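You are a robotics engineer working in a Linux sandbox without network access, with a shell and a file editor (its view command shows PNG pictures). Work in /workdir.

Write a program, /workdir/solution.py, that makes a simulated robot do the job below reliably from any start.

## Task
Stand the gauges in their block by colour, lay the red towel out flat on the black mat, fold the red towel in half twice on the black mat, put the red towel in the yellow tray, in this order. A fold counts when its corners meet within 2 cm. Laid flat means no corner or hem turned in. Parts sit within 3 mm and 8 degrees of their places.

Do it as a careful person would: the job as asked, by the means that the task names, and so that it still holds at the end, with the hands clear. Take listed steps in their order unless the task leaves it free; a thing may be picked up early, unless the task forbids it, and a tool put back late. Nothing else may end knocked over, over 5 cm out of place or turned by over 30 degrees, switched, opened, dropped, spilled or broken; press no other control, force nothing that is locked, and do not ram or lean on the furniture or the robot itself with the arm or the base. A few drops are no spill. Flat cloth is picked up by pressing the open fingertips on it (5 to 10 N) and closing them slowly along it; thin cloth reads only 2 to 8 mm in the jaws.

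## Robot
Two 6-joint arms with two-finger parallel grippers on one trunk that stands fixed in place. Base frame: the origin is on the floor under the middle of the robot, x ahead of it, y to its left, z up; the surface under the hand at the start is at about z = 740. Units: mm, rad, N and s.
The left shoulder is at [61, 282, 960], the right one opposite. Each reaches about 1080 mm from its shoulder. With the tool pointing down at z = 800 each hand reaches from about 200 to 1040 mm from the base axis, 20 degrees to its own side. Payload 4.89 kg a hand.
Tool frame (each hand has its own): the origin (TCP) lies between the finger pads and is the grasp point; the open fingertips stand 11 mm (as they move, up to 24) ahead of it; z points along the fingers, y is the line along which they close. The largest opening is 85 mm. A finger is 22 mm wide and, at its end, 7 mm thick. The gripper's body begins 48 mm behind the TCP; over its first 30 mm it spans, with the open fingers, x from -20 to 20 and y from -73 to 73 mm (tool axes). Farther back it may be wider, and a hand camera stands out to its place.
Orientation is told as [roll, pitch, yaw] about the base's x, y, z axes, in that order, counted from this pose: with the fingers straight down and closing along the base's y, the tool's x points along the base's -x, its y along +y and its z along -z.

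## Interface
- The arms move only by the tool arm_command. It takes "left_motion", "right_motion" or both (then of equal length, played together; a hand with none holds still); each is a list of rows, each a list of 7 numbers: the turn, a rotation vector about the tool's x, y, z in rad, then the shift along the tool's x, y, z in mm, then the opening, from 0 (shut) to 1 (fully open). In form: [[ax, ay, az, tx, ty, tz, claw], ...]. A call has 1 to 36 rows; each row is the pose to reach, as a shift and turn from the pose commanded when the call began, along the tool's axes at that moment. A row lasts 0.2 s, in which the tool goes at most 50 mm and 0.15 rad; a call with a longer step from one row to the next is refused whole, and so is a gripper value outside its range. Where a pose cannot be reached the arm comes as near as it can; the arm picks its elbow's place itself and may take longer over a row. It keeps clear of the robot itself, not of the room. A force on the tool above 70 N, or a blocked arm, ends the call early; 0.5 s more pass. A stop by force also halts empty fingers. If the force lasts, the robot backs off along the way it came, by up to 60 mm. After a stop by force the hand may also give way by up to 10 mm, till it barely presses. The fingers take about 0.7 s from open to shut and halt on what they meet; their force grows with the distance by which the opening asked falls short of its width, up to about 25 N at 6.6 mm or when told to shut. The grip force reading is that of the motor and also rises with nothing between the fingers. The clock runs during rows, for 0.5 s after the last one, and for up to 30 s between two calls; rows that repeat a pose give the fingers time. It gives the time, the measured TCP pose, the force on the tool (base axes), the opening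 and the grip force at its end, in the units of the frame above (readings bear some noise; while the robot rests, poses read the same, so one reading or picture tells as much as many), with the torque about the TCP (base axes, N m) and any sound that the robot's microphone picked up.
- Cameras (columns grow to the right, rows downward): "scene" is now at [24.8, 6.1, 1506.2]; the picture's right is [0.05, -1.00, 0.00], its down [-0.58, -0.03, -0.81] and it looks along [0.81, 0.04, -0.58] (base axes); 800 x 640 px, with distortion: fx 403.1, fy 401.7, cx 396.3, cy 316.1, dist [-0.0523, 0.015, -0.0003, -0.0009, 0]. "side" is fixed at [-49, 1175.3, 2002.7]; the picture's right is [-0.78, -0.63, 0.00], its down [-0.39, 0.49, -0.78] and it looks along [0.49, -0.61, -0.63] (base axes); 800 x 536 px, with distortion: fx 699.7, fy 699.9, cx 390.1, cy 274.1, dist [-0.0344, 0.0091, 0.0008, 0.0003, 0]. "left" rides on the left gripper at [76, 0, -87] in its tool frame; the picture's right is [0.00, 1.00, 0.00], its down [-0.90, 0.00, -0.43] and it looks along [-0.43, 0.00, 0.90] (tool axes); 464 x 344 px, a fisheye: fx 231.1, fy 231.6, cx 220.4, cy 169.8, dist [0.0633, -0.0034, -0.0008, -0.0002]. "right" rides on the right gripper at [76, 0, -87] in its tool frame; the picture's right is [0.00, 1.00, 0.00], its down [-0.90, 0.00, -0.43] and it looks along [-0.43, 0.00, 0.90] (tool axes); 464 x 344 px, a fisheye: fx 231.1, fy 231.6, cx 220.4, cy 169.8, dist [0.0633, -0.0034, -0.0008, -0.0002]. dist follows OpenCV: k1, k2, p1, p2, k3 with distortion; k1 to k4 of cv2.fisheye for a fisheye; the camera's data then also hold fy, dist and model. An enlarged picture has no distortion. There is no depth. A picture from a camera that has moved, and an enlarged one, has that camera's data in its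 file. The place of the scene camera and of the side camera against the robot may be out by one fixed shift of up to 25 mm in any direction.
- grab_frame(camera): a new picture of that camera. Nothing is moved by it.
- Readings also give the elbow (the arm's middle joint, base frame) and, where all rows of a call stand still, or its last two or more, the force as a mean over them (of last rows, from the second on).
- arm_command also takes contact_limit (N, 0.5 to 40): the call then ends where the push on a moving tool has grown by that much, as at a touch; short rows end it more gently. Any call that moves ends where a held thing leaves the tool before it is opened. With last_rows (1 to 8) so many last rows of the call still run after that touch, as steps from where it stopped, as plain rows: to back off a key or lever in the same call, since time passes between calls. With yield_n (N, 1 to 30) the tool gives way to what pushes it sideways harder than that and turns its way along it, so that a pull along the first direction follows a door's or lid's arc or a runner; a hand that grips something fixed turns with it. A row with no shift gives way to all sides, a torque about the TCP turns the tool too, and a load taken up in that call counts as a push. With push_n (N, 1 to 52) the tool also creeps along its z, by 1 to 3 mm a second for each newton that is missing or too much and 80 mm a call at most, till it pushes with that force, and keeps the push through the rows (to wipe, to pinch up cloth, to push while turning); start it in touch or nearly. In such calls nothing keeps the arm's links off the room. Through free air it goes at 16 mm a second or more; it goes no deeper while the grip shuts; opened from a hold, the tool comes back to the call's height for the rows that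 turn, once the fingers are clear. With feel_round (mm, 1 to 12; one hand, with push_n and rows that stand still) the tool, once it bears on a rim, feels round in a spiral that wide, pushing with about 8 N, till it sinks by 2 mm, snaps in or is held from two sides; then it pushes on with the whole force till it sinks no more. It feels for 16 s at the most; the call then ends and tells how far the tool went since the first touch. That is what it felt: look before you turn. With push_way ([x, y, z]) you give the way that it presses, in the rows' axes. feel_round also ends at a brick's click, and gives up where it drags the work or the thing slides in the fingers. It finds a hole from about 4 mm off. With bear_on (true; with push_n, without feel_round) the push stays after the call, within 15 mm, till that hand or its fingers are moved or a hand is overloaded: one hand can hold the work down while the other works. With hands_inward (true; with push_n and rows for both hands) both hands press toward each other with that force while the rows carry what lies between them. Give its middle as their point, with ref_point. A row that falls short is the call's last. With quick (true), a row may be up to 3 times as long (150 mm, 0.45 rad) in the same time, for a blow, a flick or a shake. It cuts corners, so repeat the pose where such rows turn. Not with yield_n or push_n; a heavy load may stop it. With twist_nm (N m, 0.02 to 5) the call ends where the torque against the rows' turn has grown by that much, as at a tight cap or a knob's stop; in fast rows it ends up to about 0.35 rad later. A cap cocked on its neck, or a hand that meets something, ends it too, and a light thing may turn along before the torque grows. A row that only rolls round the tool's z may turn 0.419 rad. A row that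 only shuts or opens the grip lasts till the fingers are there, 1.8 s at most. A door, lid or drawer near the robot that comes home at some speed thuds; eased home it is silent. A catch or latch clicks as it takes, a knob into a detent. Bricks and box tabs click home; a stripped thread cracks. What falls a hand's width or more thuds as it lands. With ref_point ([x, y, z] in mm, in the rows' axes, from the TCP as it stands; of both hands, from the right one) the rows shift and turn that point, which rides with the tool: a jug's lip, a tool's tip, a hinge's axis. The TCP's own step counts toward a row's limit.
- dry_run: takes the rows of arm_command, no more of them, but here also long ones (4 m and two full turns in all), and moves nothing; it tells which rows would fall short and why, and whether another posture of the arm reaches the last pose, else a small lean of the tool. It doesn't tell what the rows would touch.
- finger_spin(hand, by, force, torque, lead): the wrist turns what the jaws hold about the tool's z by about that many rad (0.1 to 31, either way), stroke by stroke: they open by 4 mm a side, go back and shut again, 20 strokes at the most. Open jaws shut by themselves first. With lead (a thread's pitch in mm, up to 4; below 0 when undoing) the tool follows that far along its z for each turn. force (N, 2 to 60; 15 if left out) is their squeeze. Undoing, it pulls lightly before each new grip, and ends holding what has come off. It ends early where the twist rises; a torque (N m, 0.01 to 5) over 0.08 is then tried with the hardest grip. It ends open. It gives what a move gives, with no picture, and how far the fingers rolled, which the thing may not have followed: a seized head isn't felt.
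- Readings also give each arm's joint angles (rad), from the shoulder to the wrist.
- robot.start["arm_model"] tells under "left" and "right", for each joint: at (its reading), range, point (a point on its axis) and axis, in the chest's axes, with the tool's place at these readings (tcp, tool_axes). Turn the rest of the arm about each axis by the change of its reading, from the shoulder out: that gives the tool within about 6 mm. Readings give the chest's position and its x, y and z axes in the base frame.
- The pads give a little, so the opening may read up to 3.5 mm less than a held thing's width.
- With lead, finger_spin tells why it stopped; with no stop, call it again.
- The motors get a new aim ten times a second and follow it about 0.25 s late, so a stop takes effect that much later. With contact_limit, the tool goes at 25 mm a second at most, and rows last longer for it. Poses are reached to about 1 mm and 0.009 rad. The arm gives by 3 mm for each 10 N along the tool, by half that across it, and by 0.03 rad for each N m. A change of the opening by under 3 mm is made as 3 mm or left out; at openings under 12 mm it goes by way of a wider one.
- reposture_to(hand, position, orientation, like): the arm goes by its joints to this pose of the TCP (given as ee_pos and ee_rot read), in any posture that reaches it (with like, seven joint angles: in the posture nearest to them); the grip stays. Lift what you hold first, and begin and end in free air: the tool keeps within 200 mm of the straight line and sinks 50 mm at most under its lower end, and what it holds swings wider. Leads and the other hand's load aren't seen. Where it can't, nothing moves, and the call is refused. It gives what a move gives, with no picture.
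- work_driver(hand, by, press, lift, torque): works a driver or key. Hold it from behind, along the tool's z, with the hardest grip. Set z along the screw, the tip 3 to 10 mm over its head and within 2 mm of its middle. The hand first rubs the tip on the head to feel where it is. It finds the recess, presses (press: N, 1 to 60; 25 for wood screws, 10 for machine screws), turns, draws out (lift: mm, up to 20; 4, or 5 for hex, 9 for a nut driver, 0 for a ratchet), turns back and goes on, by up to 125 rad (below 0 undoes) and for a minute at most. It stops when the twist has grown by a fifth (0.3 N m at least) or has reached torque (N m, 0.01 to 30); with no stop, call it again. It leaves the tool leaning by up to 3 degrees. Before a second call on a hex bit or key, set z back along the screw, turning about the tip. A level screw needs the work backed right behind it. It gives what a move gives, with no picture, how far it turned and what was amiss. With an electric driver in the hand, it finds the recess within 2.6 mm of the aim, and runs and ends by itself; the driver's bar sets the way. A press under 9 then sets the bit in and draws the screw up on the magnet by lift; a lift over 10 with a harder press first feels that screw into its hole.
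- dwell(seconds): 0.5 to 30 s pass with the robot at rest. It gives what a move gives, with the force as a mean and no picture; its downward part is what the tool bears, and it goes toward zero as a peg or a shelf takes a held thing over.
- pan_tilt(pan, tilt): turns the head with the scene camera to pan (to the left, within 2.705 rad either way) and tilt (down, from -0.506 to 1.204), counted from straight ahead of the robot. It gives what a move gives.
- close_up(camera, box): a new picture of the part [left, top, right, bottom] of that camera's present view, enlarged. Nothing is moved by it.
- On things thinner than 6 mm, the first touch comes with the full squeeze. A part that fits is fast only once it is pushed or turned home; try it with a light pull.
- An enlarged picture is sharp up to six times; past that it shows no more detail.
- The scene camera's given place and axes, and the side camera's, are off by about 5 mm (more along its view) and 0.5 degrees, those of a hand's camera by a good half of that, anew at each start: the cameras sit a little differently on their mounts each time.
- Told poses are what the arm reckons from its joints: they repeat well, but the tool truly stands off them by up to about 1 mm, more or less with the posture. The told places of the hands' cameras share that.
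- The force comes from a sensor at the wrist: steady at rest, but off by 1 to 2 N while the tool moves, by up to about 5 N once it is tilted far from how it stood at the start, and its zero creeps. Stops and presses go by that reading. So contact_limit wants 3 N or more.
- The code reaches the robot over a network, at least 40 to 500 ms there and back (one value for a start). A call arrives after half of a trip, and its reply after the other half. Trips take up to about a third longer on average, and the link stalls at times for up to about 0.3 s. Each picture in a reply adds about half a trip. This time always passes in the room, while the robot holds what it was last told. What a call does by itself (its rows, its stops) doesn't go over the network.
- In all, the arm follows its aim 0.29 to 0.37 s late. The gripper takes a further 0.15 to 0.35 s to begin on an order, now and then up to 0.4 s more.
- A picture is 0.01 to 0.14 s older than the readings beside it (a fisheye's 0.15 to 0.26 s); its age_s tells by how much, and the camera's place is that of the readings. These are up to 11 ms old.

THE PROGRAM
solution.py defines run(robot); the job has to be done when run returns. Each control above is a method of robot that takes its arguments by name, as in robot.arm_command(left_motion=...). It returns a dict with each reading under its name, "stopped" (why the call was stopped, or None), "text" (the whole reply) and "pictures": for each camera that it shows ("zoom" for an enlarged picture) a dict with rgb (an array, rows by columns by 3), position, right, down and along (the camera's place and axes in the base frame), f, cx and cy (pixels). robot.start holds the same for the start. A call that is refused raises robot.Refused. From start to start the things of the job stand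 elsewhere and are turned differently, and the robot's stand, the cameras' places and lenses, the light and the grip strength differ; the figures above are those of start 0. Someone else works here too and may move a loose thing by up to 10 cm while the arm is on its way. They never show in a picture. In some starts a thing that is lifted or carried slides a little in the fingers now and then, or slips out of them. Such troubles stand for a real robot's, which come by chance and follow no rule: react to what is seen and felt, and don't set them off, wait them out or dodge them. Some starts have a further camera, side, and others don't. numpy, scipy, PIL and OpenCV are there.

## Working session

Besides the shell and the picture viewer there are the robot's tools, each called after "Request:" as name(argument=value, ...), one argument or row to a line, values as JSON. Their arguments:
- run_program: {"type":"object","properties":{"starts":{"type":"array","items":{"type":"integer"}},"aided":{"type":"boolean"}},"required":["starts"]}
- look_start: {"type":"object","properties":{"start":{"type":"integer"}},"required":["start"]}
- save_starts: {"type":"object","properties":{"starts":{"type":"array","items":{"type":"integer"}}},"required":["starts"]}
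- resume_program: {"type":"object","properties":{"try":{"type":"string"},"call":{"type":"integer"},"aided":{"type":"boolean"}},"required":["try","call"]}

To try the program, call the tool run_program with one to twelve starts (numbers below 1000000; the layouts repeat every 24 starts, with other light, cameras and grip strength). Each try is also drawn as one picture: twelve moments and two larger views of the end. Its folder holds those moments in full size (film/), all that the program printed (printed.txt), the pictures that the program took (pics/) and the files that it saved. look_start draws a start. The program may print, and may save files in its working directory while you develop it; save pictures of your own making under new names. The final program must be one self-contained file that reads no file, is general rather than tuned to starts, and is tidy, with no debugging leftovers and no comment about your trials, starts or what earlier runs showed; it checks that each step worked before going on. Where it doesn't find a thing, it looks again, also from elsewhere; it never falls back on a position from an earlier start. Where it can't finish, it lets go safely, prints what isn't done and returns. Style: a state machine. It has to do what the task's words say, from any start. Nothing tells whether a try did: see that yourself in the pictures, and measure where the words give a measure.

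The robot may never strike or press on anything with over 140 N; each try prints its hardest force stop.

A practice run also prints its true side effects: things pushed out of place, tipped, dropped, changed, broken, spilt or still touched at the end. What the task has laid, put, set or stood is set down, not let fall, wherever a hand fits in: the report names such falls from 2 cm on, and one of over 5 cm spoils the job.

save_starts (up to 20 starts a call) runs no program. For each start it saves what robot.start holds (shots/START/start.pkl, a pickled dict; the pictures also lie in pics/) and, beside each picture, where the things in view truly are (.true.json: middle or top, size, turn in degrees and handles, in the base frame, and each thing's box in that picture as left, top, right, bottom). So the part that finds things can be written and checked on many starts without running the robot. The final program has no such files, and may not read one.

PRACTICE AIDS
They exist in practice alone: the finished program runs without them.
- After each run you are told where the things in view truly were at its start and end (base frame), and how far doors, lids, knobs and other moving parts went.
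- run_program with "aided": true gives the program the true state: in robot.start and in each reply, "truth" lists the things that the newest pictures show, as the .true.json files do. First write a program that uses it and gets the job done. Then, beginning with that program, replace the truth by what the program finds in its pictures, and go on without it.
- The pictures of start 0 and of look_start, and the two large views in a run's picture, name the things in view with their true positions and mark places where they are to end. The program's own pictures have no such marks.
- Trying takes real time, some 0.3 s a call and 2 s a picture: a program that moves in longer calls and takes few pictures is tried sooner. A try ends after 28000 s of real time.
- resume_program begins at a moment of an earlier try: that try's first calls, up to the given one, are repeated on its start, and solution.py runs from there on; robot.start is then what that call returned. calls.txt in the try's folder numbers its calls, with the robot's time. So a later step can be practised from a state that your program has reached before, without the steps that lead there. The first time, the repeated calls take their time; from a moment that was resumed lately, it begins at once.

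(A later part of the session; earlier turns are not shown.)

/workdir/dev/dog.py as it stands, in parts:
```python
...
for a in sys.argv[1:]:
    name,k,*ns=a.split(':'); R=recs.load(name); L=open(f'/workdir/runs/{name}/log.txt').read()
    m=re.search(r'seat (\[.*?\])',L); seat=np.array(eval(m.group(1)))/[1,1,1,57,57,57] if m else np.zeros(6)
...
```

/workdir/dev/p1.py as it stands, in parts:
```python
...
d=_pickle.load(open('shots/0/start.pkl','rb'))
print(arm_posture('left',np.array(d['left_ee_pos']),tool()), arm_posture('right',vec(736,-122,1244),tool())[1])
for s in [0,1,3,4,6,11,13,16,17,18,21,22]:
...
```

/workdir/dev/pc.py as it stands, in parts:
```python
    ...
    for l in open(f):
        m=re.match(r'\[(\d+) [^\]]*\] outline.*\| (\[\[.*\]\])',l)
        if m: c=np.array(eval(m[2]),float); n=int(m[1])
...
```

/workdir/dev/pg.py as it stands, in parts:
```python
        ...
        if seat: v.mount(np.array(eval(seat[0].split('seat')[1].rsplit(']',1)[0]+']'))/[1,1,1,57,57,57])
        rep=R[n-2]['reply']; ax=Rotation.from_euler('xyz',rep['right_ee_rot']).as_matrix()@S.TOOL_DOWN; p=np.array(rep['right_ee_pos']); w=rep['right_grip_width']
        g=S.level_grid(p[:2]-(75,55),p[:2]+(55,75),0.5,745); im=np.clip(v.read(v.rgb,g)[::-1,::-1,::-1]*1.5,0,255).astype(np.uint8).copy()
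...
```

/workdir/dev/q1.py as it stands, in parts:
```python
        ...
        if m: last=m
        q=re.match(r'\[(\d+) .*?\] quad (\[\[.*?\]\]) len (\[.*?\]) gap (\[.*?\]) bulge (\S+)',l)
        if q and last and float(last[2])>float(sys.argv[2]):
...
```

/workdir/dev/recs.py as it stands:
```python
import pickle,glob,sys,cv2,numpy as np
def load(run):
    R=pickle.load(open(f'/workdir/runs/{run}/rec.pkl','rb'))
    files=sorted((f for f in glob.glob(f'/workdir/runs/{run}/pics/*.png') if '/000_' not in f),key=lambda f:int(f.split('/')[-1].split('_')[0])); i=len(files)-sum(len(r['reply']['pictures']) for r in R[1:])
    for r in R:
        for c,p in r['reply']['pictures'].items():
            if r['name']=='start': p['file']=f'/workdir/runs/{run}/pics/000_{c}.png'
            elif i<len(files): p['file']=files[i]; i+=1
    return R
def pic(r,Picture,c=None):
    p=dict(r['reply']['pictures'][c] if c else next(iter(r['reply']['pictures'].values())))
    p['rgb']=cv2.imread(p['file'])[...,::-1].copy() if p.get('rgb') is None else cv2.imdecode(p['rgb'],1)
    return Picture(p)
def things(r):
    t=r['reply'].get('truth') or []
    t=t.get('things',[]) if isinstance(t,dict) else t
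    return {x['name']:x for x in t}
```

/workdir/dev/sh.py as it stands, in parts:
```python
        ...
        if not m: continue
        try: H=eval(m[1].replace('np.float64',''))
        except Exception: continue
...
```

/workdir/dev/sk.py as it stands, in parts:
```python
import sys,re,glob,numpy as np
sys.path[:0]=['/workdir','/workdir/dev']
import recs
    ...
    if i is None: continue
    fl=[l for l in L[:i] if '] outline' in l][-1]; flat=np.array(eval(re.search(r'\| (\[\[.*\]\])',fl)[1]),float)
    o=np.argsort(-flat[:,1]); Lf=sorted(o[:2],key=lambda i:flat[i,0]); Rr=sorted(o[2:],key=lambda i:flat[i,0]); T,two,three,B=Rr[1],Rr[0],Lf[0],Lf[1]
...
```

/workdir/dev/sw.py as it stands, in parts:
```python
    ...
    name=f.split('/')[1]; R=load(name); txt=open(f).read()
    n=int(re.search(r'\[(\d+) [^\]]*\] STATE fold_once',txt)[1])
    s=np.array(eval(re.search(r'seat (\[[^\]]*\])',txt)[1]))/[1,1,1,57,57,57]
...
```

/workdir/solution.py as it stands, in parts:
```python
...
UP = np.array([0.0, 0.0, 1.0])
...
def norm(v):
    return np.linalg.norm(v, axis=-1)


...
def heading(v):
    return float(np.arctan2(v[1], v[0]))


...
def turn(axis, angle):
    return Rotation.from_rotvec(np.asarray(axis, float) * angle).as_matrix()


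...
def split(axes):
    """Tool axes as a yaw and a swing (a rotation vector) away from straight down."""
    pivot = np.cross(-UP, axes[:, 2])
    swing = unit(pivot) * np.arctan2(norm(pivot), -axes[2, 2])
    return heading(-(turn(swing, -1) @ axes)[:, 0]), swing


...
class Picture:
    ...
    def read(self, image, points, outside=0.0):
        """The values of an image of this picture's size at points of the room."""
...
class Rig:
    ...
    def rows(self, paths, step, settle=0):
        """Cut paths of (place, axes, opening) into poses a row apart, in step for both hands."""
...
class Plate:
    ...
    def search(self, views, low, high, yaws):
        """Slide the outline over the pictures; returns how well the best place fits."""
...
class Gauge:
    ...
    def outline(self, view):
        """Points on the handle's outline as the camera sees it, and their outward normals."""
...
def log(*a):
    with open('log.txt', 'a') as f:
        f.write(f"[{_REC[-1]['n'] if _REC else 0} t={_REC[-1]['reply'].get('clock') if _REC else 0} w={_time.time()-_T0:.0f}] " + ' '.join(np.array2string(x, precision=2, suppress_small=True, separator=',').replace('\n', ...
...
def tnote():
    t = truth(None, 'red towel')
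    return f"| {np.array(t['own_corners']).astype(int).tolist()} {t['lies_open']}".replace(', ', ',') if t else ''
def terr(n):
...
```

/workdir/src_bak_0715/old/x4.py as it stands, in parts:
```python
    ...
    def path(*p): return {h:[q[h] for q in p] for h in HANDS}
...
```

```bash
cd /workdir; cat > dev/sk2.py <<'E'
import sys,re,glob,numpy as np
sys.path[:0]=['/workdir','/workdir/dev']
import recs
from solution import *
for name in sys.argv[1:]:
    R=recs.load(name); txt=open(f'runs/{name}/log.txt').read()
    n=int(re.findall(r'\[(\d+) [^\]]*\] STATE fold_once',txt)[-1]); print(name)
    for r in R[n+1:n+7]:
        p=r['reply']
        if 'clock' not in p: continue
        c=np.array(recs.things(r)['red towel']['own_corners']).astype(int).tolist()
        print(' ',r['n'],p['clock'],np.round(p['left_ee_pos']),p['left_grip_width'],np.round(p['left_wrist_force']),np.round(p['right_ee_pos']),p['right_grip_width'],np.round(p['right_wrist_force']),str(c).replace(', ',','),(p['stopped'] or '')[:70])
E
python3 dev/sk2.py 047_start86 047_start99 046_start87 047_start84 047_start96
```

```text
047_start86
  245 570.7 [836.  76. 767.] 46.1 [-0. -0. -0.] [ 837. -211.  768.] 45.6 [-0. -0.  1.] [[999,91,743],[1000,-231,743],[672,-234,743],[672,94,743]] 
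  246 577.0 [836.  75. 768.] 2.4 [-2.  0.  9.] [ 836. -210.  768.] 2.4 [-2.  2.  6.] [[981,96,743],[981,-231,743],[719,-244,743],[689,83,743]] 
  247 578.4 [836.  75. 778.] 2.4 [ 0. -1. -0.] [ 837. -211.  780.] 2.4 [-0.  1. -1.] [[981,94,743],[981,-231,743],[718,-244,743],[690,82,743]] 
  248 580.7 [836.  75. 949.] 2.4 [-0. -1. -0.] [ 838. -211.  949.] 2.4 [-1.  0. -0.] [[851,90,779],[855,-232,785],[844,-243,800],[848,83,782]] 
  249 587.2 [822.  24. 785.] 2.4 [-1. -1. -0.] [ 706. -237.  784.] 2.4 [-1.  0. -0.] [[703,96,743],[575,-203,731],[578,-213,737],[695,92,743]] 
  250 590.4 [822.  24. 785.] 85.1 [-0. -0.  0.] [ 706. -237.  784.] 2.4 [-1.  0. -0.] [[703,96,743],[575,-203,730],[578,-213,737],[696,92,743]] 
047_start99
  211 510.2 [854. 289. 767.] 45.6 [-1.  0.  1.] [809.   5. 766.] 45.6 [-0.  0.  1.] [[694,328,743],[648,9,743],[967,-32,743],[1017,288,743]] 
  212 519.1 [853. 288. 768.] 2.3 [-2. -1.  6.] [810.   5. 768.] 2.3 [-2.  2.  7.] [[741,336,743],[662,18,744],[954,-33,743],[987,290,743]] 
  213 520.6 [853. 289. 779.] 2.3 [-1. -0. -0.] [810.   6. 778.] 2.3 [-1.  0.  1.] [[741,336,743],[664,18,744],[953,-32,743],[986,291,743]] 
  214 522.9 [853. 289. 949.] 2.3 [-1. -1. -0.] [810.   5. 950.] 2.3 [ 0.  1. -0.] [[859,316,801],[805,-3,778],[813,-8,778],[862,305,791]] 
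  215 529.4 [821. 174. 784.] 2.3 [-2.  0.  0.] [705. -88. 784.] 2.3 [-0.  0.  1.] [[716,251,746],[572,-42,738],[574,-49,737],[710,248,746]] 
  216 532.7 [821. 174. 784.] 85.3 [-1.  0.  0.] [705. -88. 784.] 2.3 [-1.  0.  1.] [[716,249,746],[572,-42,737],[575,-49,737],[710,248,746]] 
046_start87
  191 420.7 [818. 166. 767.] 46.0 [ 0.  0. -0.] [ 838. -118.  766.] 46.4 [ 0. -0.  1.] [[1000,-129,749],[980,192,744],[658,177,743],[676,-144,743]] 
  192 431.5 [819. 166. 768.] 4.0 [1. 1. 6.] [ 838. -118.  768.] 5.2 [-1.  1.  7.] [[987,-131,747],[963,196,744],[680,184,743],[689,-141,743]] 
  193 433.4 [818. 165. 778.] 3.1 [-0.  1. -1.] [ 838. -118.  779.] 2.4 [ 0.  0. -0.] [[984,-130,748],[961,197,744],[690,188,743],[691,-137,743]] 
  194 435.6 [818. 166. 949.] 2.9 [ 0.  0. -1.] [ 838. -118.  949.] 2.4 [-0.  0. -1.] [[855,-139,787],[851,179,783],[804,196,799],[832,-127,783]] 
  195 442.1 [821. 103. 784.] 3.1 [-0.  0. -1.] [ 706. -156.  784.] 2.4 [-1.  0.  0.] [[576,-121,727],[704,179,743],[715,182,744],[576,-110,734]] 
  196 445.3 [821. 103. 784.] 85.2 [-0.  1. -0.] [ 706. -156.  784.] 2.4 [-1. -0.  0.] [[576,-121,727],[704,179,743],[715,182,743],[576,-110,734]] 
047_start84
  209 461.0 [828. 119. 768.] 46.4 [-2.  0.  0.] [ 832. -164.  766.] 46.4 [ 0. -1. -0.] [[995,-180,746],[991,141,745],[665,138,743],[668,-187,743]] 
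  210 467.4 [828. 118. 767.] 2.4 [-3.  1.  6.] [ 832. -164.  768.] 2.4 [-2. -1.  7.] [[978,-181,748],[974,146,745],[682,140,743],[684,-185,743]] 
  211 468.7 [827. 119. 778.] 2.4 [-1.  0. -0.] [ 832. -164.  778.] 2.4 [-1. -0. -1.] [[977,-181,748],[974,145,745],[683,139,743],[685,-185,743]] 
  212 470.9 [828. 119. 950.] 2.4 [-1. -0. -0.] [ 832. -164.  950.] 2.4 [-0.  0. -1.] [[824,-186,786],[843,137,780],[825,140,782],[820,-184,785]] 
  213 477.5 [821.  50. 784.] 2.4 [-1. -0.  0.] [ 706. -207.  784.] 2.4 [ 0.  0. -1.] [[579,-172,727],[705,127,743],[702,128,744],[574,-167,728]] 
  214 480.8 [821.  50. 784.] 85.3 [-1. -1.  0.] [ 706. -207.  784.] 2.4 [ 0. -0. -1.] [[579,-172,727],[705,127,743],[702,128,744],[574,-167,728]] 
047_start96
  347 945.5 [823. 170. 767.] 46.0 [-0. -0.  0.] [ 815. -114.  767.] 46.4 [ 0. -0.  1.] [[649,-133,745],[976,-135,744],[986,189,743],[659,195,743]] 
  348 952.6 [824. 169. 767.] 2.4 [-0. -0.  7.] [ 816. -114.  769.] 2.4 [ 2. -0.  7.] [[671,-136,744],[962,-135,744],[972,189,743],[677,191,743]] 
  349 954.1 [823. 169. 777.] 2.4 [ 0. -0. -0.] [ 815. -115.  779.] 2.4 [0. 0. 0.] [[671,-136,744],[959,-136,744],[971,189,743],[676,191,743]] 
  350 956.4 [823. 169. 950.] 2.4 [-0. -0.  0.] [ 814. -114.  949.] 2.4 [ 0.  0. -0.] [[825,-139,784],[825,-129,783],[829,194,779],[833,178,783]] 
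  351 962.9 [822. 103. 784.] 2.4 [-0.  0.  0.] [ 707. -156.  784.] 2.4 [0. 0. 0.] [[569,-121,739],[576,-113,732],[708,183,746],[697,178,743]] 
  352 966.2 [822. 103. 785.] 84.8 [-1.  0.  0.] [ 707. -155.  784.] 2.4 [-0.  0.  0.] [[569,-122,739],[575,-113,732],[707,183,746],[697,178,743]] 
```

```bash
cd /workdir; cat > dev/sk3.py <<'E'
import sys,re,glob,numpy as np
sys.path[:0]=['/workdir','/workdir/dev']
from solution import *
A=turn(UP,-0.42); rows=[]; steps=[]
def shear(q):
    q=np.array(q,float); return (norm(q[3]-q[1])-norm(q[2]-q[0]))/2**.5
for f in sorted(glob.glob('runs/04[3567]_*/log.txt')):
    name=f.split('/')[1]; L=open(f).read().replace('np.float64','').split('\n')
    q=None; pend=None; flat=None; hist=''
    for k,l in enumerate(L):
        m=re.search(r'\] outline.*\| (\[\[.*\]\])',l)
        if m: tr=np.array(eval(m[1]),float)
        m=re.search(r'\] quad (\[\[.*?\]\]) len (\[.*?\])',l)
        if m:
            new=eval(m[1]); ok=min(eval(m[2]))>305
            o=np.argsort(-tr[:,1]); Lf=sorted(o[:2],key=lambda i:tr[i,0]); Rr=sorted(o[2:],key=lambda i:tr[i,0]); T,two,three,B=Rr[1],Rr[0],Lf[0],Lf[1]
            if pend is not None and ok and pend[2]: 
                yaw=heading(np.array(pend[1][0])-pend[1][1]+np.array(pend[1][3])-pend[1][2]); sh=pend[0]@turn(UP,yaw)
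                steps.append([T%2,np.sign(sh[0]),sh[0],sh[1],yaw,shear(pend[1]),shear(new)])
            if pend is not None or new!=q: hist+=' %.0f'%shear(new)
            pend=None; q=new; qok=ok
        m=re.search(r'\] smooth (\[.*?\])',l)
        if m: pend=(np.array(eval(m[1])),q,qok); hist+=' (%.0f,%.0f)'%tuple(pend[0][:2])
        if 'STATE lay' in l: hist=''
        if 'STATE fold_once' in l: flat=(q,T,two,three,B,hist)
        if '] once' in l and name[:3]!='043':
            c=np.array(eval(re.search(r'\| (\[\[.*\]\])',l)[1]),float); q_,T_,two_,three_,B_,h=flat
            dl=(c[three_]-c[B_])@A; dr=(c[two_]-c[T_])@A
            if max(abs(dl[0]),abs(dr[0]))<25:
                rows.append([T_%2,shear(q_),(dl[1]+dr[1])/2]); print(name,T_%2,'shear %.1f s %.1f'%tuple(rows[-1][1:]),h)
r=np.array(rows); print(np.corrcoef(r.T).round(2)); X=np.c_[np.ones(len(r)),r[:,:2]]; b=np.linalg.lstsq(X,r[:,2],rcond=None)[0]; print(b,(r[:,2]-X@b).std(),r[:,2].std()); b=np.polyfit(r[:,1],r[:,2],1); print(b,(r[:,2]-np.polyval(b,r[:,1])).std())
s=np.array(steps); print(len(s))
X=np.c_[np.ones(len(s)),s[:,0]-.5,s[:,1]*s[:,3]/abs(s[:,2]),s[:,1]*s[:,3],s[:,4],s[:,5]]
b=np.linalg.lstsq(X,s[:,6],rcond=None)[0]; print('const,odd,dir,lat,yaw,prev',b.round(2),(s[:,6]-X@b).std(),s[:,6].std())
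np.save('/tmp/steps.npy',s)
E
python3 dev/sk3.py | cut -c1-130
```

```text
045_start72 1 shear -6.6 s -4.7  3 (77,4) -7
045_start72 0 shear 0.9 s 2.2  -15 (74,-16) 1
045_start72 1 shear -4.5 s -4.4  -3 (75,-2) -4
045_start72 0 shear -4.4 s 5.1  1 (97,17) -4
045_start73 1 shear 7.5 s -5.5  0 (74,-18) 7
045_start74 0 shear -1.0 s 1.9  -16 (73,5) -1
045_start75 0 shear 3.0 s 5.5  7 (-57,-2) 3
045_start76 0 shear -3.0 s 1.8  1 (80,4) -3
045_start77 1 shear 0.9 s -14.1  -6 (80,-7) 0 1
045_start78 1 shear -3.0 s -1.4  -7 (-55,0) -3
045_start79 0 shear -2.5 s 1.3  -4 (74,19) -2 -3 -2
045_start79 0 shear -3.0 s 5.5  -5 (76,1) -3
045_start80 0 shear -0.5 s 0.2  -1 (77,-1) -1
045_start81 0 shear -6.5 s -1.3  -3 (80,1) -6
045_start81 1 shear 0.5 s -21.9  -16 (69,5) 1
045_start81 0 shear 7.9 s 6.1  3 (88,-4) 5 (40,8) 8
045_start81 1 shear 0.4 s -6.4  -2 (-61,9) -5 0
045_start82 0 shear -10.0 s -3.0  -15 (79,7) -10 -10
045_start93 1 shear 0.5 s -5.9  -19 (73,-1) 1 (-30,2) 0
046_start79 1 shear -0.5 s -4.6  1 (79,-6) -0
046_start81 1 shear 0.5 s -11.5  2 (82,4) 2 1
046_start83 0 shear -3.0 s 8.0  -3 (80,1) -3
046_start84 1 shear 4.4 s -3.8  2 (69,-6) 5 4
046_start85 0 shear 5.0 s 3.1  -13 (-51,13) -7 (38,6) 5
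046_start86 1 shear -3.0 s -9.7  -20 (76,0) -5 -3
046_start87 0 shear 7.4 s 8.6  8 (79,-2) 7
046_start88 1 shear -3.0 s -0.5  1 (80,3) -3
046_start89 0 shear -5.1 s -4.0  3 (75,-5) -2 (54,-3) -5
046_start90 0 shear -5.8 s 0.4  -1 (80,-6) -6 -6
046_start91 1 shear -3.5 s -2.3  -3 (81,4) -4 -3
046_start92 0 shear 5.5 s 1.4  -2 (76,-2) 6
047_start100 1 shear -3.9 s 1.8  -4 (85,4) -14 (65,6) -3 -4
047_start101 0 shear -6.4 s -2.0  5 (86,-1) -6 (49,-8) -6
047_start84 0 shear 1.5 s 1.1  -3 (81,-1) 2
047_start85 0 shear 10.0 s 6.6  6 (78,-1) 17 (53,13) 10
047_start86 1 shear 0.0 s -7.2  5 (-54,-1) 0
047_start94 0 shear -3.5 s 1.3  -1 (79,-2) -4
047_start95 0 shear -8.6 s -1.1  -4 (100,10) -10 (38,-9) -0 (-41,-10) -9
047_start96 1 shear -1.5 s -9.4  7 (-54,8) 1 (30,1) -7 (-34,3) -1
047_start97 1 shear -3.5 s -1.4  -7 (87,11) -6 (53,6) -3 -4
047_start98 1 shear -10.0 s -3.3  -4 (-64,-16) -7 -18 (-46,-11) -10
047_start99 0 shear -9.5 s 4.3  -1 (78,0) -7 (56,-8) -9
[[ 1.   -0.01 -0.69]
 [-0.01  1.    0.11]
 [-0.69  0.11  1.  ]]
[ 2.47728471 -8.39758753  0.13173668] 4.324699406309015 6.0531997560273005
[ 0.14188196 -1.30719422] 6.014198161793322
96
const,odd,dir,lat,yaw,prev [-0.1   0.47  2.26  0.03 28.2   0.45] 3.564857877590709 4.932063037620303
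```

```bash
cd /workdir && wc -l src/*.py && cat dev/build.sh && cat src/10_base.py
```

```text
   420 src/10_base.py
   292 src/20_gauge_vision.py
   407 src/30_gauge_work.py
   188 src/40_towel_vision.py
   186 src/50_towel_work.py
   453 src/55_towel_work.py
   198 src/60_job.py
    48 src/dev_hook.py
    10 src/main.py
    16 src/y1.py
    25 src/z1.py
    10 src/z2.py
    18 src/z3.py
    46 src/z4.py
    10 src/z5.py
     9 src/z6.py
    35 src/zlib.py
  2371 total
#!/bin/bash
# usage: build.sh main-file(s)
cd /workdir; cat src/[1-6]*.py "$@" src/dev_hook.py > solution.py; python3 -m py_compile solution.py && echo built
import copy
import itertools

import numpy as np
import cv2
from scipy import ndimage, optimize
from scipy.spatial.transform import Rotation

TABLE = 740.0
HANDS = ("left", "right")
SIDE = {"left": 1.0, "right": -1.0}
UP = np.array([0.0, 0.0, 1.0])
TOOL_DOWN = np.diag([-1.0, 1.0, -1.0])
FULL_OPEN = 85.0
CAMERA = np.array([76.0, 0.0, -87.0])
CAMERA_AXES = np.array([[0.0, -0.902, -0.4317], [1.0, 0.0, 0.0], [0.0, -0.4317, 0.902]])
HOLD = (None, None, None)

# Hue, its spread, and the saturations between which a pixel begins to count.
HUES = {"red": (1, 8, 0.2, 0.55), "orange": (23, 4.5, 0.35, 0.68), "yellow": (48, 6, 0.25, 0.6),
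        "green": (135, 20, 0.15, 0.45), "blue": (222, 14, 0.25, 0.52), "wood": (32.5, 5, 0.25, 0.42),
        "stand": (215, 35, 0.03, 0.08), "towel": (1, 12, 0.08, 0.42)}


class Failed(Exception):
    """A step that could not be brought to its end."""


class Retry(Exception):
    """Something was not as expected: look again and choose anew."""


# ---------------------------------------------------------------- geometry

def vec(*parts):
    return np.hstack(parts).astype(float)


def unit(v):
    v = np.asarray(v, float)
    return v / (np.linalg.norm(v, axis=-1, keepdims=True) + 1e-12)


def norm(v):
    return np.linalg.norm(v, axis=-1)


def wrap(angle, period=2 * np.pi):
    return (angle + period / 2) % period - period / 2


def heading(v):
    return float(np.arctan2(v[1], v[0]))


def way(angle):
    return np.array([np.cos(angle), np.sin(angle), 0.0])


def turn(axis, angle):
    return Rotation.from_rotvec(np.asarray(axis, float) * angle).as_matrix()


def turn_between(a, b):
    return Rotation.from_matrix(a.T @ b).as_rotvec()


def tool(yaw=0.0, lean=0.0):
    """Tool axes: turned by yaw, the fingers leaning by lean towards the heading yaw."""
    return turn(UP, yaw) @ turn([0, 1, 0], -lean) @ TOOL_DOWN


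def split(axes):
    """Tool axes as a yaw and a swing (a rotation vector) away from straight down."""
    pivot = np.cross(-UP, axes[:, 2])
    swing = unit(pivot) * np.arctan2(norm(pivot), -axes[2, 2])
    return heading(-(turn(swing, -1) @ axes)[:, 0]), swing


def tip_ahead(width):
    """How far the fingertips stand ahead of the TCP at this opening."""
    sine = -0.096 + width / 114.3
    return 11.0 + 57.15 * (np.sqrt(1 - sine ** 2) - 0.766)


def arm_posture(hand, place, axes):
    """How far the arm's joints wind the tool round, the reach to spare (mm), and the wrist joints' places."""
    base = vec(60, 420 * SIDE[hand], 960)
    wrist = place - 242 * axes[:, 2]
    out = (wrist - base)[:2]
    bearing = heading(out) + np.arcsin(np.clip(134 * SIDE[hand] / norm(out), -1, 1))
    across = way(bearing + np.pi / 2)
    link = unit(np.cross(axes[:, 2], across))
    joint = wrist - 100 * link
    stretch = np.hypot((joint - base) @ way(bearing), joint[2] - base[2])
    roll = np.arctan2(link @ axes[:, 1], -link @ axes[:, 0])
    spare = min(816 - stretch, stretch - 200, (3.03 - abs(roll)) * 300, (0.92 - abs(axes[:, 2] @ across)) * 500)
    return bearing - roll, spare, np.array([wrist, joint, joint + across * SIDE[hand] * 127])


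def spare_reach(hand, place, axes):
    return arm_posture(hand, place, axes)[1]


def within_reach(hand, place, axes):
    """The place, drawn towards the shoulder as far as the arm's length demands."""
    inwards = unit(vec((60, 420 * SIDE[hand]) - place[:2], 0))
    for _ in range(40):
        if spare_reach(hand, place, axes) > 3 or spare_reach(hand, place + inwards, axes) <= spare_reach(hand, place, axes):
            break
        place = place + inwards * 4
    return place


def hand_points(width):
    """Points on the skin of the gripper and its camera, in the tool frame."""
    tip, inner, points = tip_ahead(width), width / 2, []
    for back in (0, 5, 10, 15, 20, 26, 32, 38, 46, 54, 62):
        outer = np.interp(back, (0, 18, 38, 66), (inner + 7.5, inner + 9, inner + 16, 70))
        half = np.interp(back, (20, 38, 54), (11, 14, 20))
        for y in np.linspace(inner, outer, 2 + int((outer - inner) / 14)):
            points += [(x, y * s, tip - back) for x in np.linspace(-half, half, 5) for s in (1, -1)]
    points += [(x, y, z) for x in (-20, 0, 20) for y in np.linspace(-73, 73, 13) for z in (-48, -63, -78)]
    points += [way(a) * 43 + UP * z for a in np.arange(16) * np.pi / 8 for z in range(-80, -200, -20)]
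    points += [CAMERA + (x, y, z) for x in (-36, -18, 0, 20) for y in (-20, 0, 20) for z in (-24, -8, 10)]
    return np.array(points, float)


# ---------------------------------------------------------------- cameras

class Picture:
    """A picture with its camera model."""

    def __init__(self, data):
        self.rgb = np.ascontiguousarray(data["rgb"])
        self.place = np.array(data["position"], float)
        axes = np.array([data["right"], data["down"], data["along"]], float).T
        u, _, vt = np.linalg.svd(axes)
        self.axes = u @ vt
        self.focal = np.array([data["f"], data.get("fy", data["f"])], float)
        self.centre = np.array([data["cx"], data["cy"]], float)
        self.model = data.get("model") if data.get("dist") is not None else None
        self.dist = np.array(data["dist"], float) if self.model else None
        self.size = np.array(self.rgb.shape[1::-1])
        self.told = (self.place, self.axes)
        self.white = np.full(3, 140.0)
        self.fingers = np.zeros(self.rgb.shape[:2], np.float32)
        self.maps = {}

    def mount(self, offset):
        """Correct the told pose by a shift and a turn in the camera's own axes."""
        place, axes = self.told
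        self.place = place + axes @ offset[:3]
        self.axes = axes @ Rotation.from_rotvec(offset[3:]).as_matrix()
        return self

    def mark_fingers(self, place, axes, width):
        """Note which pixels of a hand camera's picture show that hand's own fingers."""
        points = hand_points(width)
        for side in (1, -1):
            finger = points[(points[:, 1] * side > 0) & (points[:, 2] > -47)] * [1.1, 1.02, 1] + UP
            for part in (finger[finger[:, 2] > -12], finger[finger[:, 2] < 0]):
                part = part @ axes.T + place
                part = part[unit(part - self.place) @ self.axes[:, 2] > 0.1]
                if len(part):
                    cv2.fillConvexPoly(self.fingers, cv2.convexHull(self.pixel(part).astype(np.int32)), 1.0)

    def pixel(self, points):
        x, y, z = np.moveaxis((np.asarray(points, float) - self.place) @ self.axes, -1, 0)
        if self.model == "fisheye":
            r = np.hypot(x, y) + 1e-9
            t = np.arctan2(r, z)
            scale = t * np.polyval(vec(self.dist[::-1], 1), t * t) / r
            u, v = x * scale, y * scale
        else:
            z = np.maximum(z, 1e-3)
            u, v = x / z, y / z
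            if self.model:
                k1, k2, p1, p2, k3 = self.dist
                r2 = u * u + v * v
                s = 1 + r2 * (k1 + r2 * (k2 + r2 * k3))
                u, v = (u * s + 2 * p1 * u * v + p2 * (r2 + 2 * u * u),
                        v * s + p1 * (r2 + 2 * v * v) + 2 * p2 * u * v)
        return np.stack([u, v], -1) * self.focal + self.centre

    def ray(self, pixels):
        pixels = np.asarray(pixels, float)
        flat = (pixels.reshape(-1, 2) - self.centre) / self.focal
        if self.model == "fisheye":
            bent = norm(flat) + 1e-9
            t = bent.copy()
            for _ in range(12):
                t = bent / np.polyval(vec(self.dist[::-1], 1), t * t)
            rays = np.c_[flat * (np.sin(t) / bent)[:, None], np.cos(t)]
        else:
            if self.model:
                flat = cv2.undistortPoints(flat[:, None], np.eye(3), self.dist)[:, 0]
            rays = unit(np.c_[flat, np.ones(len(flat))])
        return (rays @ self.axes.T).reshape(pixels.shape[:-1] + (3,))

    def on_level(self, pixels, z):
        rays = self.ray(pixels)
        return self.place + rays * ((z - self.place[2]) / np.minimum(rays[..., 2:], -1e-3))

    def shows(self, points, margin=0):
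        at = self.pixel(points)
        return np.all((at >= margin) & (at <= self.size - 1 - margin), axis=-1)

    def read(self, image, points, outside=0.0):
        """The values of an image of this picture's size at points of the room."""
        at = self.pixel(points).astype(np.float32)
        flat = at.reshape(-1, 2)
        padded = np.pad(flat, ((0, -len(flat) % 256), (0, 0))).reshape(-1, 256, 2)
        values = cv2.remap(image, padded, None, cv2.INTER_LINEAR,
                           borderMode=cv2.BORDER_CONSTANT, borderValue=[outside] * 4)
        return values.reshape((-1,) + image.shape[2:])[:len(flat)].reshape(at.shape[:-1] + image.shape[2:])

    def likeness(self, name):
        """For each pixel, from 0 to 1, how well it fits a named colour."""
        if "hsv" not in self.maps:
            balanced = cv2.GaussianBlur((self.rgb / self.white).astype(np.float32), (0, 0), 0.8)
            self.maps["hsv"] = cv2.split(cv2.cvtColor(balanced, cv2.COLOR_RGB2HSV))
        if name not in self.maps:
            hue, saturation, value = self.maps["hsv"]
            if name == "black":
                fit = ramp(np.log(value + 0.02), np.log(0.8), np.log(0.28)) * ramp(saturation, 0.5, 0.3)
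                fit = fit * (1 - self.fingers)
            elif name == "mat":
                fit = ramp(value, 0.75, 0.6) * ramp(saturation, 0.4, 0.25)
            else:
                middle, spread, pale, full = HUES[name]
                fit = (ramp(abs(wrap(hue - middle, 360)), 1.7 * spread, spread)
                       * ramp(saturation, pale, full) * ramp(value, 0.1, 0.2))
                if name == "stand":
                    fit = fit * ramp(value, 0.65, 0.8) * ramp(saturation, 0.35, 0.25)
            self.maps[name] = fit.astype(np.float32)
        return self.maps[name]


def ramp(x, zero, one):
    return np.clip((x - zero) / (one - zero), 0, 1)


def level_grid(low, high, step, z):
    """Points on a level; rows run along x and columns along y."""
    x, y = np.meshgrid(np.arange(low[0], high[0], step), np.arange(low[1], high[1], step), indexing="ij")
    return np.stack([x, y, np.full_like(x, z, dtype=float)], -1)


def find_edges(view, image, points, normals, reach):
    """How far along each normal the image falls off most steeply, and by how much."""
    steps = np.linspace(-reach, reach, 33)
    profiles = view.read(image, points[:, None] + normals[:, None] * steps[:, None], np.nan)
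    fall = np.nan_to_num(-ndimage.gaussian_filter1d(profiles, 1.3, axis=1, order=1, mode="nearest"))
    best = np.clip((fall * (1 - 0.6 * (steps / reach) ** 2)).argmax(1), 1, 31)
    before, peak, after = (fall[np.arange(len(best)), best + k] for k in (-1, 0, 1))
    between = np.clip(0.5 * (after - before) / np.maximum(2 * peak - before - after, 1e-6), -1, 1)
    strength = np.clip(peak * max(3.3, 16.0 / reach), 0, 1)
    return steps[best] + between * reach / 16, strength


def solve_robustly(slopes, misses, weights, scale, damping):
    """Least squares in which misses far beyond scale count for little."""
    change, trust = np.zeros(slopes.shape[1]), weights
    for _ in range(5):
        change = np.linalg.solve(slopes.T @ (slopes * trust[:, None]) + np.diag(damping),
                                 slopes.T @ (trust * misses))
        trust = weights / (1 + ((misses - slopes @ change) / scale) ** 2) ** 2
    return change, trust


# ---------------------------------------------------------------- the robot

class Rig:
    """The robot, moved by poses in the base frame."""

    def __init__(self, robot):
        self.robot = robot
        self.now = dict(robot.start)
        self.views = {name: Picture(data) for name, data in robot.start["pictures"].items()}
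        self.seat = {name: np.zeros(6) for name in self.views}
        self.white = {name: np.full(3, 140.0) for name in self.views}
        self.aim = {h: self.measured(h) for h in HANDS}
        self.opening = {h: min(FULL_OPEN, self.width(h)) for h in HANDS}

    def call(self, control, **arguments):
        reply = getattr(self.robot, control)(**arguments)
        self.now.update({k: v for k, v in reply.items() if k != "pictures"})
        return reply

    def measured(self, hand):
        axes = Rotation.from_euler("xyz", self.now[hand + "_ee_rot"]).as_matrix() @ TOOL_DOWN
        return np.array(self.now[hand + "_ee_pos"], float), axes

    def width(self, hand):
        return float(self.now[hand + "_grip_width"])

    def force(self, hand):
        return np.array(self.now[hand + "_wrist_force"], float)

    def rows(self, paths, step, settle=0):
        """Cut paths of (place, axes, opening) into poses a row apart, in step for both hands."""
        last = {h: (*self.aim[h], self.opening[h]) for h in paths}
        poses = {h: [] for h in paths}
        for i in range(max(len(path) for path in paths.values())):
            goal, turns, count = {}, {}, 1
            for h, path in paths.items():
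                given = path[min(i, len(path) - 1)]
                place, axes, opening = (old if new is None else new for old, new in zip(last[h], given))
                goal[h] = (place if given[0] is None else within_reach(h, place, axes), axes, opening)
                turns[h] = []
                for place, axes, _ in (last[h], goal[h]):
                    yaw, swing = split(axes)
                    winding = arm_posture(h, place, axes)[0]
                    turns[h].append(vec(winding + wrap(yaw - winding), swing))
                change = turns[h][1] - turns[h][0]
                count = max(count, norm(goal[h][0] - last[h][0]) / step,
                            (abs(change[0]) + norm(change[1:])) / 0.145)
            count = int(np.ceil(count - 1e-6))
            for h in paths:
                (p0, _, w0), (p1, _, w1), (t0, t1) = last[h], goal[h], turns[h]
                for share in np.arange(1, count + 1) / count:
                    t = t0 + (t1 - t0) * share
                    poses[h].append((p0 + (p1 - p0) * share, turn(t[1:], 1) @ tool(t[0]),
                                     w0 + (w1 - w0) * share))
            last = goal
        return {h: p + p[-1:] * settle for h, p in poses.items()}

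    def play(self, poses, **options):
        """Send poses as rows; stop at the first call that ends early."""
        total = len(next(iter(poses.values())))
        for first in range(0, total, 36):
            motions = {}
            for h, track in poses.items():
                place, axes = self.aim[h]
                motions[h + "_motion"] = [
                    vec(turn_between(axes, a), axes.T @ (p - place),
                        np.clip(w / FULL_OPEN, 0, 1)).tolist()
                    for p, a, w in track[first:first + 36]]
            reply = self.call("arm_command", **motions, **options)
            for h, track in poses.items():
                place, axes, self.opening[h] = track[first:first + 36][-1]
                got, got_axes = self.measured(h)
                strayed = norm(got - place) > 2.5 or norm(turn_between(axes, got_axes)) > 0.02
                self.aim[h] = (got, got_axes) if strayed or reply["stopped"] else (place, axes)
            if reply["stopped"]:
                break
        return reply

    def move(self, paths, step=48.0, settle=0, **options):
        return self.play(self.rows(paths, step, settle), **options)

    def go(self, hand, place=None, axes=None, opening=None, **options):
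        return self.move({hand: [(place, axes, opening)]}, **options)

    def trim(self, hand, place, axes):
        """Come to a pose as exactly as the readings tell."""
        self.go(hand, place, axes, step=15, settle=2)
        if norm(self.measured(hand)[0] - place) > 0.4:
            self.aim[hand] = self.measured(hand)
            self.go(hand, place, axes, step=15, settle=2)

    def travel(self, hand, place, axes, opening=None, height=890.0, settle=1):
        """Go to a pose by way of a safe height."""
        here = self.aim[hand][0]
        path = []
        if here[2] < height - 1:
            path += [(vec(here[:2], height), None, None)] * 2
        path.append((vec(place[:2], max(place[2], height)), axes, opening))
        if place[2] < height - 1:
            path += [HOLD, HOLD, (place, axes, opening)]
        return self.move({hand: path}, settle=settle)

    def squeeze(self, hand, opening, rows=5):
        return self.move({hand: [(None, None, opening)]}, settle=rows)

    def develop(self, camera, data):
        view = Picture(data).mount(self.seat[camera])
        view.white = self.white[camera]
        if camera in HANDS:
            view.mark_fingers(*self.measured(camera), self.width(camera))
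        return view

    def look(self, camera):
        self.views[camera] = self.develop(camera, self.call("grab_frame", camera=camera)["pictures"][camera])
        return self.views[camera]

    def zoom(self, camera, points, margin=4):
        """An enlarged picture of these points of the room."""
        lens = self.views[camera]
        if camera in HANDS:
            place, axes = self.measured(camera)
            lens.told = (place + axes @ CAMERA, axes @ CAMERA_AXES)
            lens.mount(self.seat[camera])
        at = lens.pixel(points)
        low = np.clip(at.min(0) - margin, 0, lens.size - 41)
        high = np.clip(at.max(0) + margin, low + 40, lens.size - 1)
        box = [int(b) for b in vec(low, high)]
        return self.develop(camera, self.call("close_up", camera=camera, box=box)["pictures"]["zoom"])

    def balance(self, camera, view, low, high):
        """Take the bare table top in this picture as grey."""
        grid = level_grid(low, high, 6, TABLE).reshape(-1, 3)
        colours = view.read(view.rgb, grid[view.shows(grid)]).astype(float)
        colours = colours[colours.min(1) > 0.72 * colours.max(1)]
        if len(colours) > 50:
            bright = colours.sum(1)
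            self.white[camera] = np.median(colours[bright > 0.75 * np.percentile(bright, 85)], axis=0)
        view.white, view.maps = self.white[camera], {}


def viewpoint(target, distance, yaw=0.0, slant=0.0):
    """The tool pose from which its camera sees the target, clear of the fingers, at this slant."""
    axes = tool(yaw, slant - 0.2)
    sight = turn(UP, yaw) @ vec(np.sin(slant), 0, -np.cos(slant))
    return target - sight * distance - axes @ CAMERA, axes


def box_around(centre, half):
    return np.array([centre + np.array([x, y, z]) * half for x in (-1, 1) for y in (-1, 1) for z in (-1, 1)])
```

```bash
cd /workdir && cat src/50_towel_work.py
```

```text
# ---------------------------------------------------------------- handling cloth

CORNER_GRIPS = ((30, 48.0), (36, 58.0), (26, 42.0))
CORNER_ASIDE = 16.0
PRESS = 7.0
RUB_OPENING = 14.0
# Tool axes with the fingers pointing ahead and closing from above and below.
LEVEL_TOOL = np.array([LEFT, UP, AHEAD]).T


def bearing_of(hand, spot):
    return heading(spot[:2] - (60, 420 * SIDE[hand]))


def fingertips_at(hand, spot, yaw, opening=0.0, level=False):
    """The most upright pose that reaches a spot with the fingertips; level keeps both tips equally high."""
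    outwards = way(bearing_of(hand, spot))
    towards = way(yaw) * np.sign(way(yaw) @ outwards) if level else outwards
    for lean in np.arange(0, 0.85 if level else 1.3, 0.04):
        axes = turn(np.cross(towards, UP), lean) @ tool(yaw)
        place = spot - axes[:, 2] * tip_ahead(opening) + UP * 11 * abs(axes[2, 0])
        if spare_reach(hand, place, axes) > 10:
            return place, axes
    raise Retry("a part of the towel is out of reach")


class ClothHands:
    """Both hands as tools for cloth: they look, pinch, carry, rub and let go."""

    def __init__(self, rig):
        self.rig = rig
        self.yaw = dict.fromkeys(HANDS, 0.0)
        self.twist = dict.fromkeys(HANDS, 0.0)
        self.obstacles = {}
        self.edge = None

    def has_room(self, place, axes, opening):
        points = hand_points(opening) @ axes.T + place
        on_table = points[points[:, 2] < points[:, 2].min() + 3, 0].min() > self.edge - 4
        return on_table and all(thing.distance(points).min() > 4 for thing in self.obstacles.values())

    def park(self, *hands):
        paths = {}
        for hand in hands:
            here, place = self.rig.aim[hand][0], vec(490, SIDE[hand] * 590, 1020)
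            if norm(here - place) > 10:
                paths[hand] = [(vec(here[:2], max(here[2], 900)), None, None), (place, tool(), None)]
        if paths:
            self.rig.move(paths)

    def overhead(self, hand, centre, half):
        """A picture of a patch of the table, from as straight above as the hand's reach allows."""
        for slant, aside in ((s, a) for s in np.arange(0.25, 1.0, 0.1) for a in (0, 50, 100, 150)):
            place, axes = viewpoint(centre + LEFT * SIDE[hand] * aside, 2.05 * half, 0.0, slant)
            if spare_reach(hand, place, axes) > 8:
                break
        self.rig.travel(hand, place, axes, FULL_OPEN, settle=2)
        return self.rig.zoom(hand, box_around(centre, vec(half, half + 20, 0)))

    def watch(self, hand, centre, half):
        """The towel's outline; if the picture cuts it off, another is taken from farther away."""
        for half in (half, half + 50):
            centre = vec(centre[:2], MAT_TOP)
            view = self.overhead(hand, centre, half)
            outline = Outline(view, "towel", centre[:2] - half - 50, centre[:2] + half + 50)
            log('outline', hand, round(outline.area / TOWEL_SIDE ** 2, 3), outline.whole, tnote())
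            if outline.whole or any(self.holds(other) for other in HANDS):
                break
            centre = (outline.points.min(0) + outline.points.max(0)) / 2
        return outline

    def holds(self, hand):
        return self.rig.opening[hand] == 0 and self.rig.width(hand) > 0.5

    def tips(self, hand):
        place, axes = self.rig.measured(hand)
        return place + axes[:, 2] * tip_ahead(0) - UP * 11 * abs(axes[2, 0])

    def hover(self, poses, height=5.0):
        """Bring each hand from above to just over its (place, axes, opening)."""
        if not all(self.has_room(*pose) for pose in poses.values()):
            raise Retry("there is no room for a hand at the towel")
        aim = self.rig.aim
        self.rig.move({hand: [(vec(aim[hand][0][:2], max(aim[hand][0][2], 870)), None, None),
                              (vec(place[:2], 870), axes, opening), HOLD, (place + UP * height, axes, None)]
                       for hand, (place, axes, opening) in poses.items()}, settle=2)
        for hand, (place, _, _) in poses.items():
            if norm((self.rig.measured(hand)[0] - place)[:2]) > 6:
                raise Retry("a hand did not get to the towel")

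    def press(self, paths, force=PRESS, step=4.0, stay=False):
        """Follow paths while bearing on the cloth; with stay the push lasts after the move."""
        rig = self.rig
        poses = rig.rows(paths, step)
        reply = rig.play(poses, push_n=force, bear_on=stay)
        for hand, track in poses.items():
            rig.aim[hand] = (rig.measured(hand)[0], track[-1][1])
        return reply

    def gather(self, hands):
        """Press the open fingertips on the cloth, close them and lift a little; tells whether all hold."""
        rig = self.rig
        shares = vec(np.ones(7), np.linspace(1, 0, 9)[1:], np.zeros(3))
        openings = {hand: rig.opening[hand] for hand in hands}
        for _ in range(3):
            reply = self.press({hand: [(None, None, opening * share) for share in shares]
                                for hand, opening in openings.items()})
            if not reply["stopped"]:
                break
            openings = {hand: rig.width(hand) for hand in hands}
            rig.opening.update(openings)
        rig.move({hand: [(rig.aim[hand][0] + UP * 15, None, 0.0)] for hand in hands}, step=10, settle=1)
        log('pinched', [(h, self.tips(h).round(), rig.width(h)) for h in hands], tnote())
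        return all(self.holds(hand) for hand in hands)

    def pinch(self, grips, height=5.0):
        """Pinch with each hand at its (spot, yaw, opening)."""
        self.hover({hand: (*fingertips_at(hand, spot, yaw, opening, True), opening)
                    for hand, (spot, yaw, opening) in grips.items()}, height)
        self.yaw.update({hand: yaw for hand, (_, yaw, _) in grips.items()})
        return self.gather(list(grips))

    def corner_grip(self, hand, corner, size, body=1):
        """A grip that closes along one hem of a corner; body is +1 if the towel is to lie beyond the hands."""
        inset, opening = CORNER_GRIPS[size % len(CORNER_GRIPS)]
        for twist in np.array([-1, 1, 3]) * SIDE[hand] * body * np.pi / 4:
            yaw, bend = heading(corner.inward) + twist, wrap(twist, np.pi)
            spot = (corner.place + way(heading(corner.inward) - bend) * inset
                    + way(heading(corner.inward) + bend) * CORNER_ASIDE)
            try:
                place, axes = fingertips_at(hand, spot, yaw, opening, True)
            except Retry:
                continue
            if norm(split(axes)[1]) < 0.6 and self.has_room(place, axes, opening):
                self.twist[hand] = twist
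                return spot, yaw, opening
        return None

    def carry(self, poses):
        """Play rows with cloth in the fingers, and go on after a stop that left the grip as it was."""
        rig = self.rig
        for _ in range(4):
            stopped = rig.play(poses)["stopped"]
            if not all(self.holds(hand) for hand in poses):
                raise Retry("the towel has slipped from the fingers")
            if not stopped:
                return
            log('carry stopped', stopped)
            if max(norm(rig.force(hand)) for hand in poses) > 20:
                break
            done = np.argmin(sum(norm(np.array([pose[0] for pose in track]) - rig.aim[hand][0])
                                 for hand, track in poses.items()))
            poses = rig.rows({hand: track[done:] for hand, track in poses.items()}, 48.0)
        raise Retry("something is in the way of the hands")

    def move_tips(self, routes, step=30.0, settle=0):
        """Carry the cloth through spots, each hand at the yaw that is set for it."""
        self.carry(self.rig.rows({hand: [(*fingertips_at(hand, spot, self.yaw[hand]), None) for spot in spots]
                                  for hand, spots in routes.items()}, step, settle))

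    def release(self, *hands, opening=FULL_OPEN):
        """Open the fingers, give the cloth time to settle, and lift the hands straight up."""
        rig = self.rig
        rig.move({hand: [(None, None, opening)] for hand in hands}, settle=6)
        rig.move({hand: [(rig.aim[hand][0] + UP * up, None, None) for up in (10, 20, 30, 70)] for hand in hands},
                 step=20)

    def rub(self, strokes, brush=False):
        """Draw the fingertips, a little apart, from one spot to another, bearing on the cloth.

        With brush they pass just over the cloth instead, one behind the other, and press on it only at the end.
        """
        rig, poses = self.rig, {}
        for hand, (start, end) in strokes.items():
            far = max((start, end), key=lambda spot: norm(spot[:2] - (60, 420 * SIDE[hand])))
            yaw = wrap(heading(end - start) + np.pi / 2, np.pi) if brush else bearing_of(hand, far)
            place, axes = fingertips_at(hand, far, yaw, RUB_OPENING, True)
            poses[hand] = (place + start - far, axes, RUB_OPENING)
        self.hover(poses, 3.5)
        ends = {hand: [(rig.aim[hand][0] + end - start, None, None)] for hand, (start, end) in strokes.items()}
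        if brush:
            rig.move(ends, step=6, settle=1)
        self.press({hand: [HOLD] * 6 + ends[hand] * (not brush) + [HOLD] * 2 for hand in strokes}, 5.0, 6.0)
        rig.move({hand: [(rig.aim[hand][0] + UP * up, None, None) for up in (15, 80)] for hand in strokes}, step=30)
```

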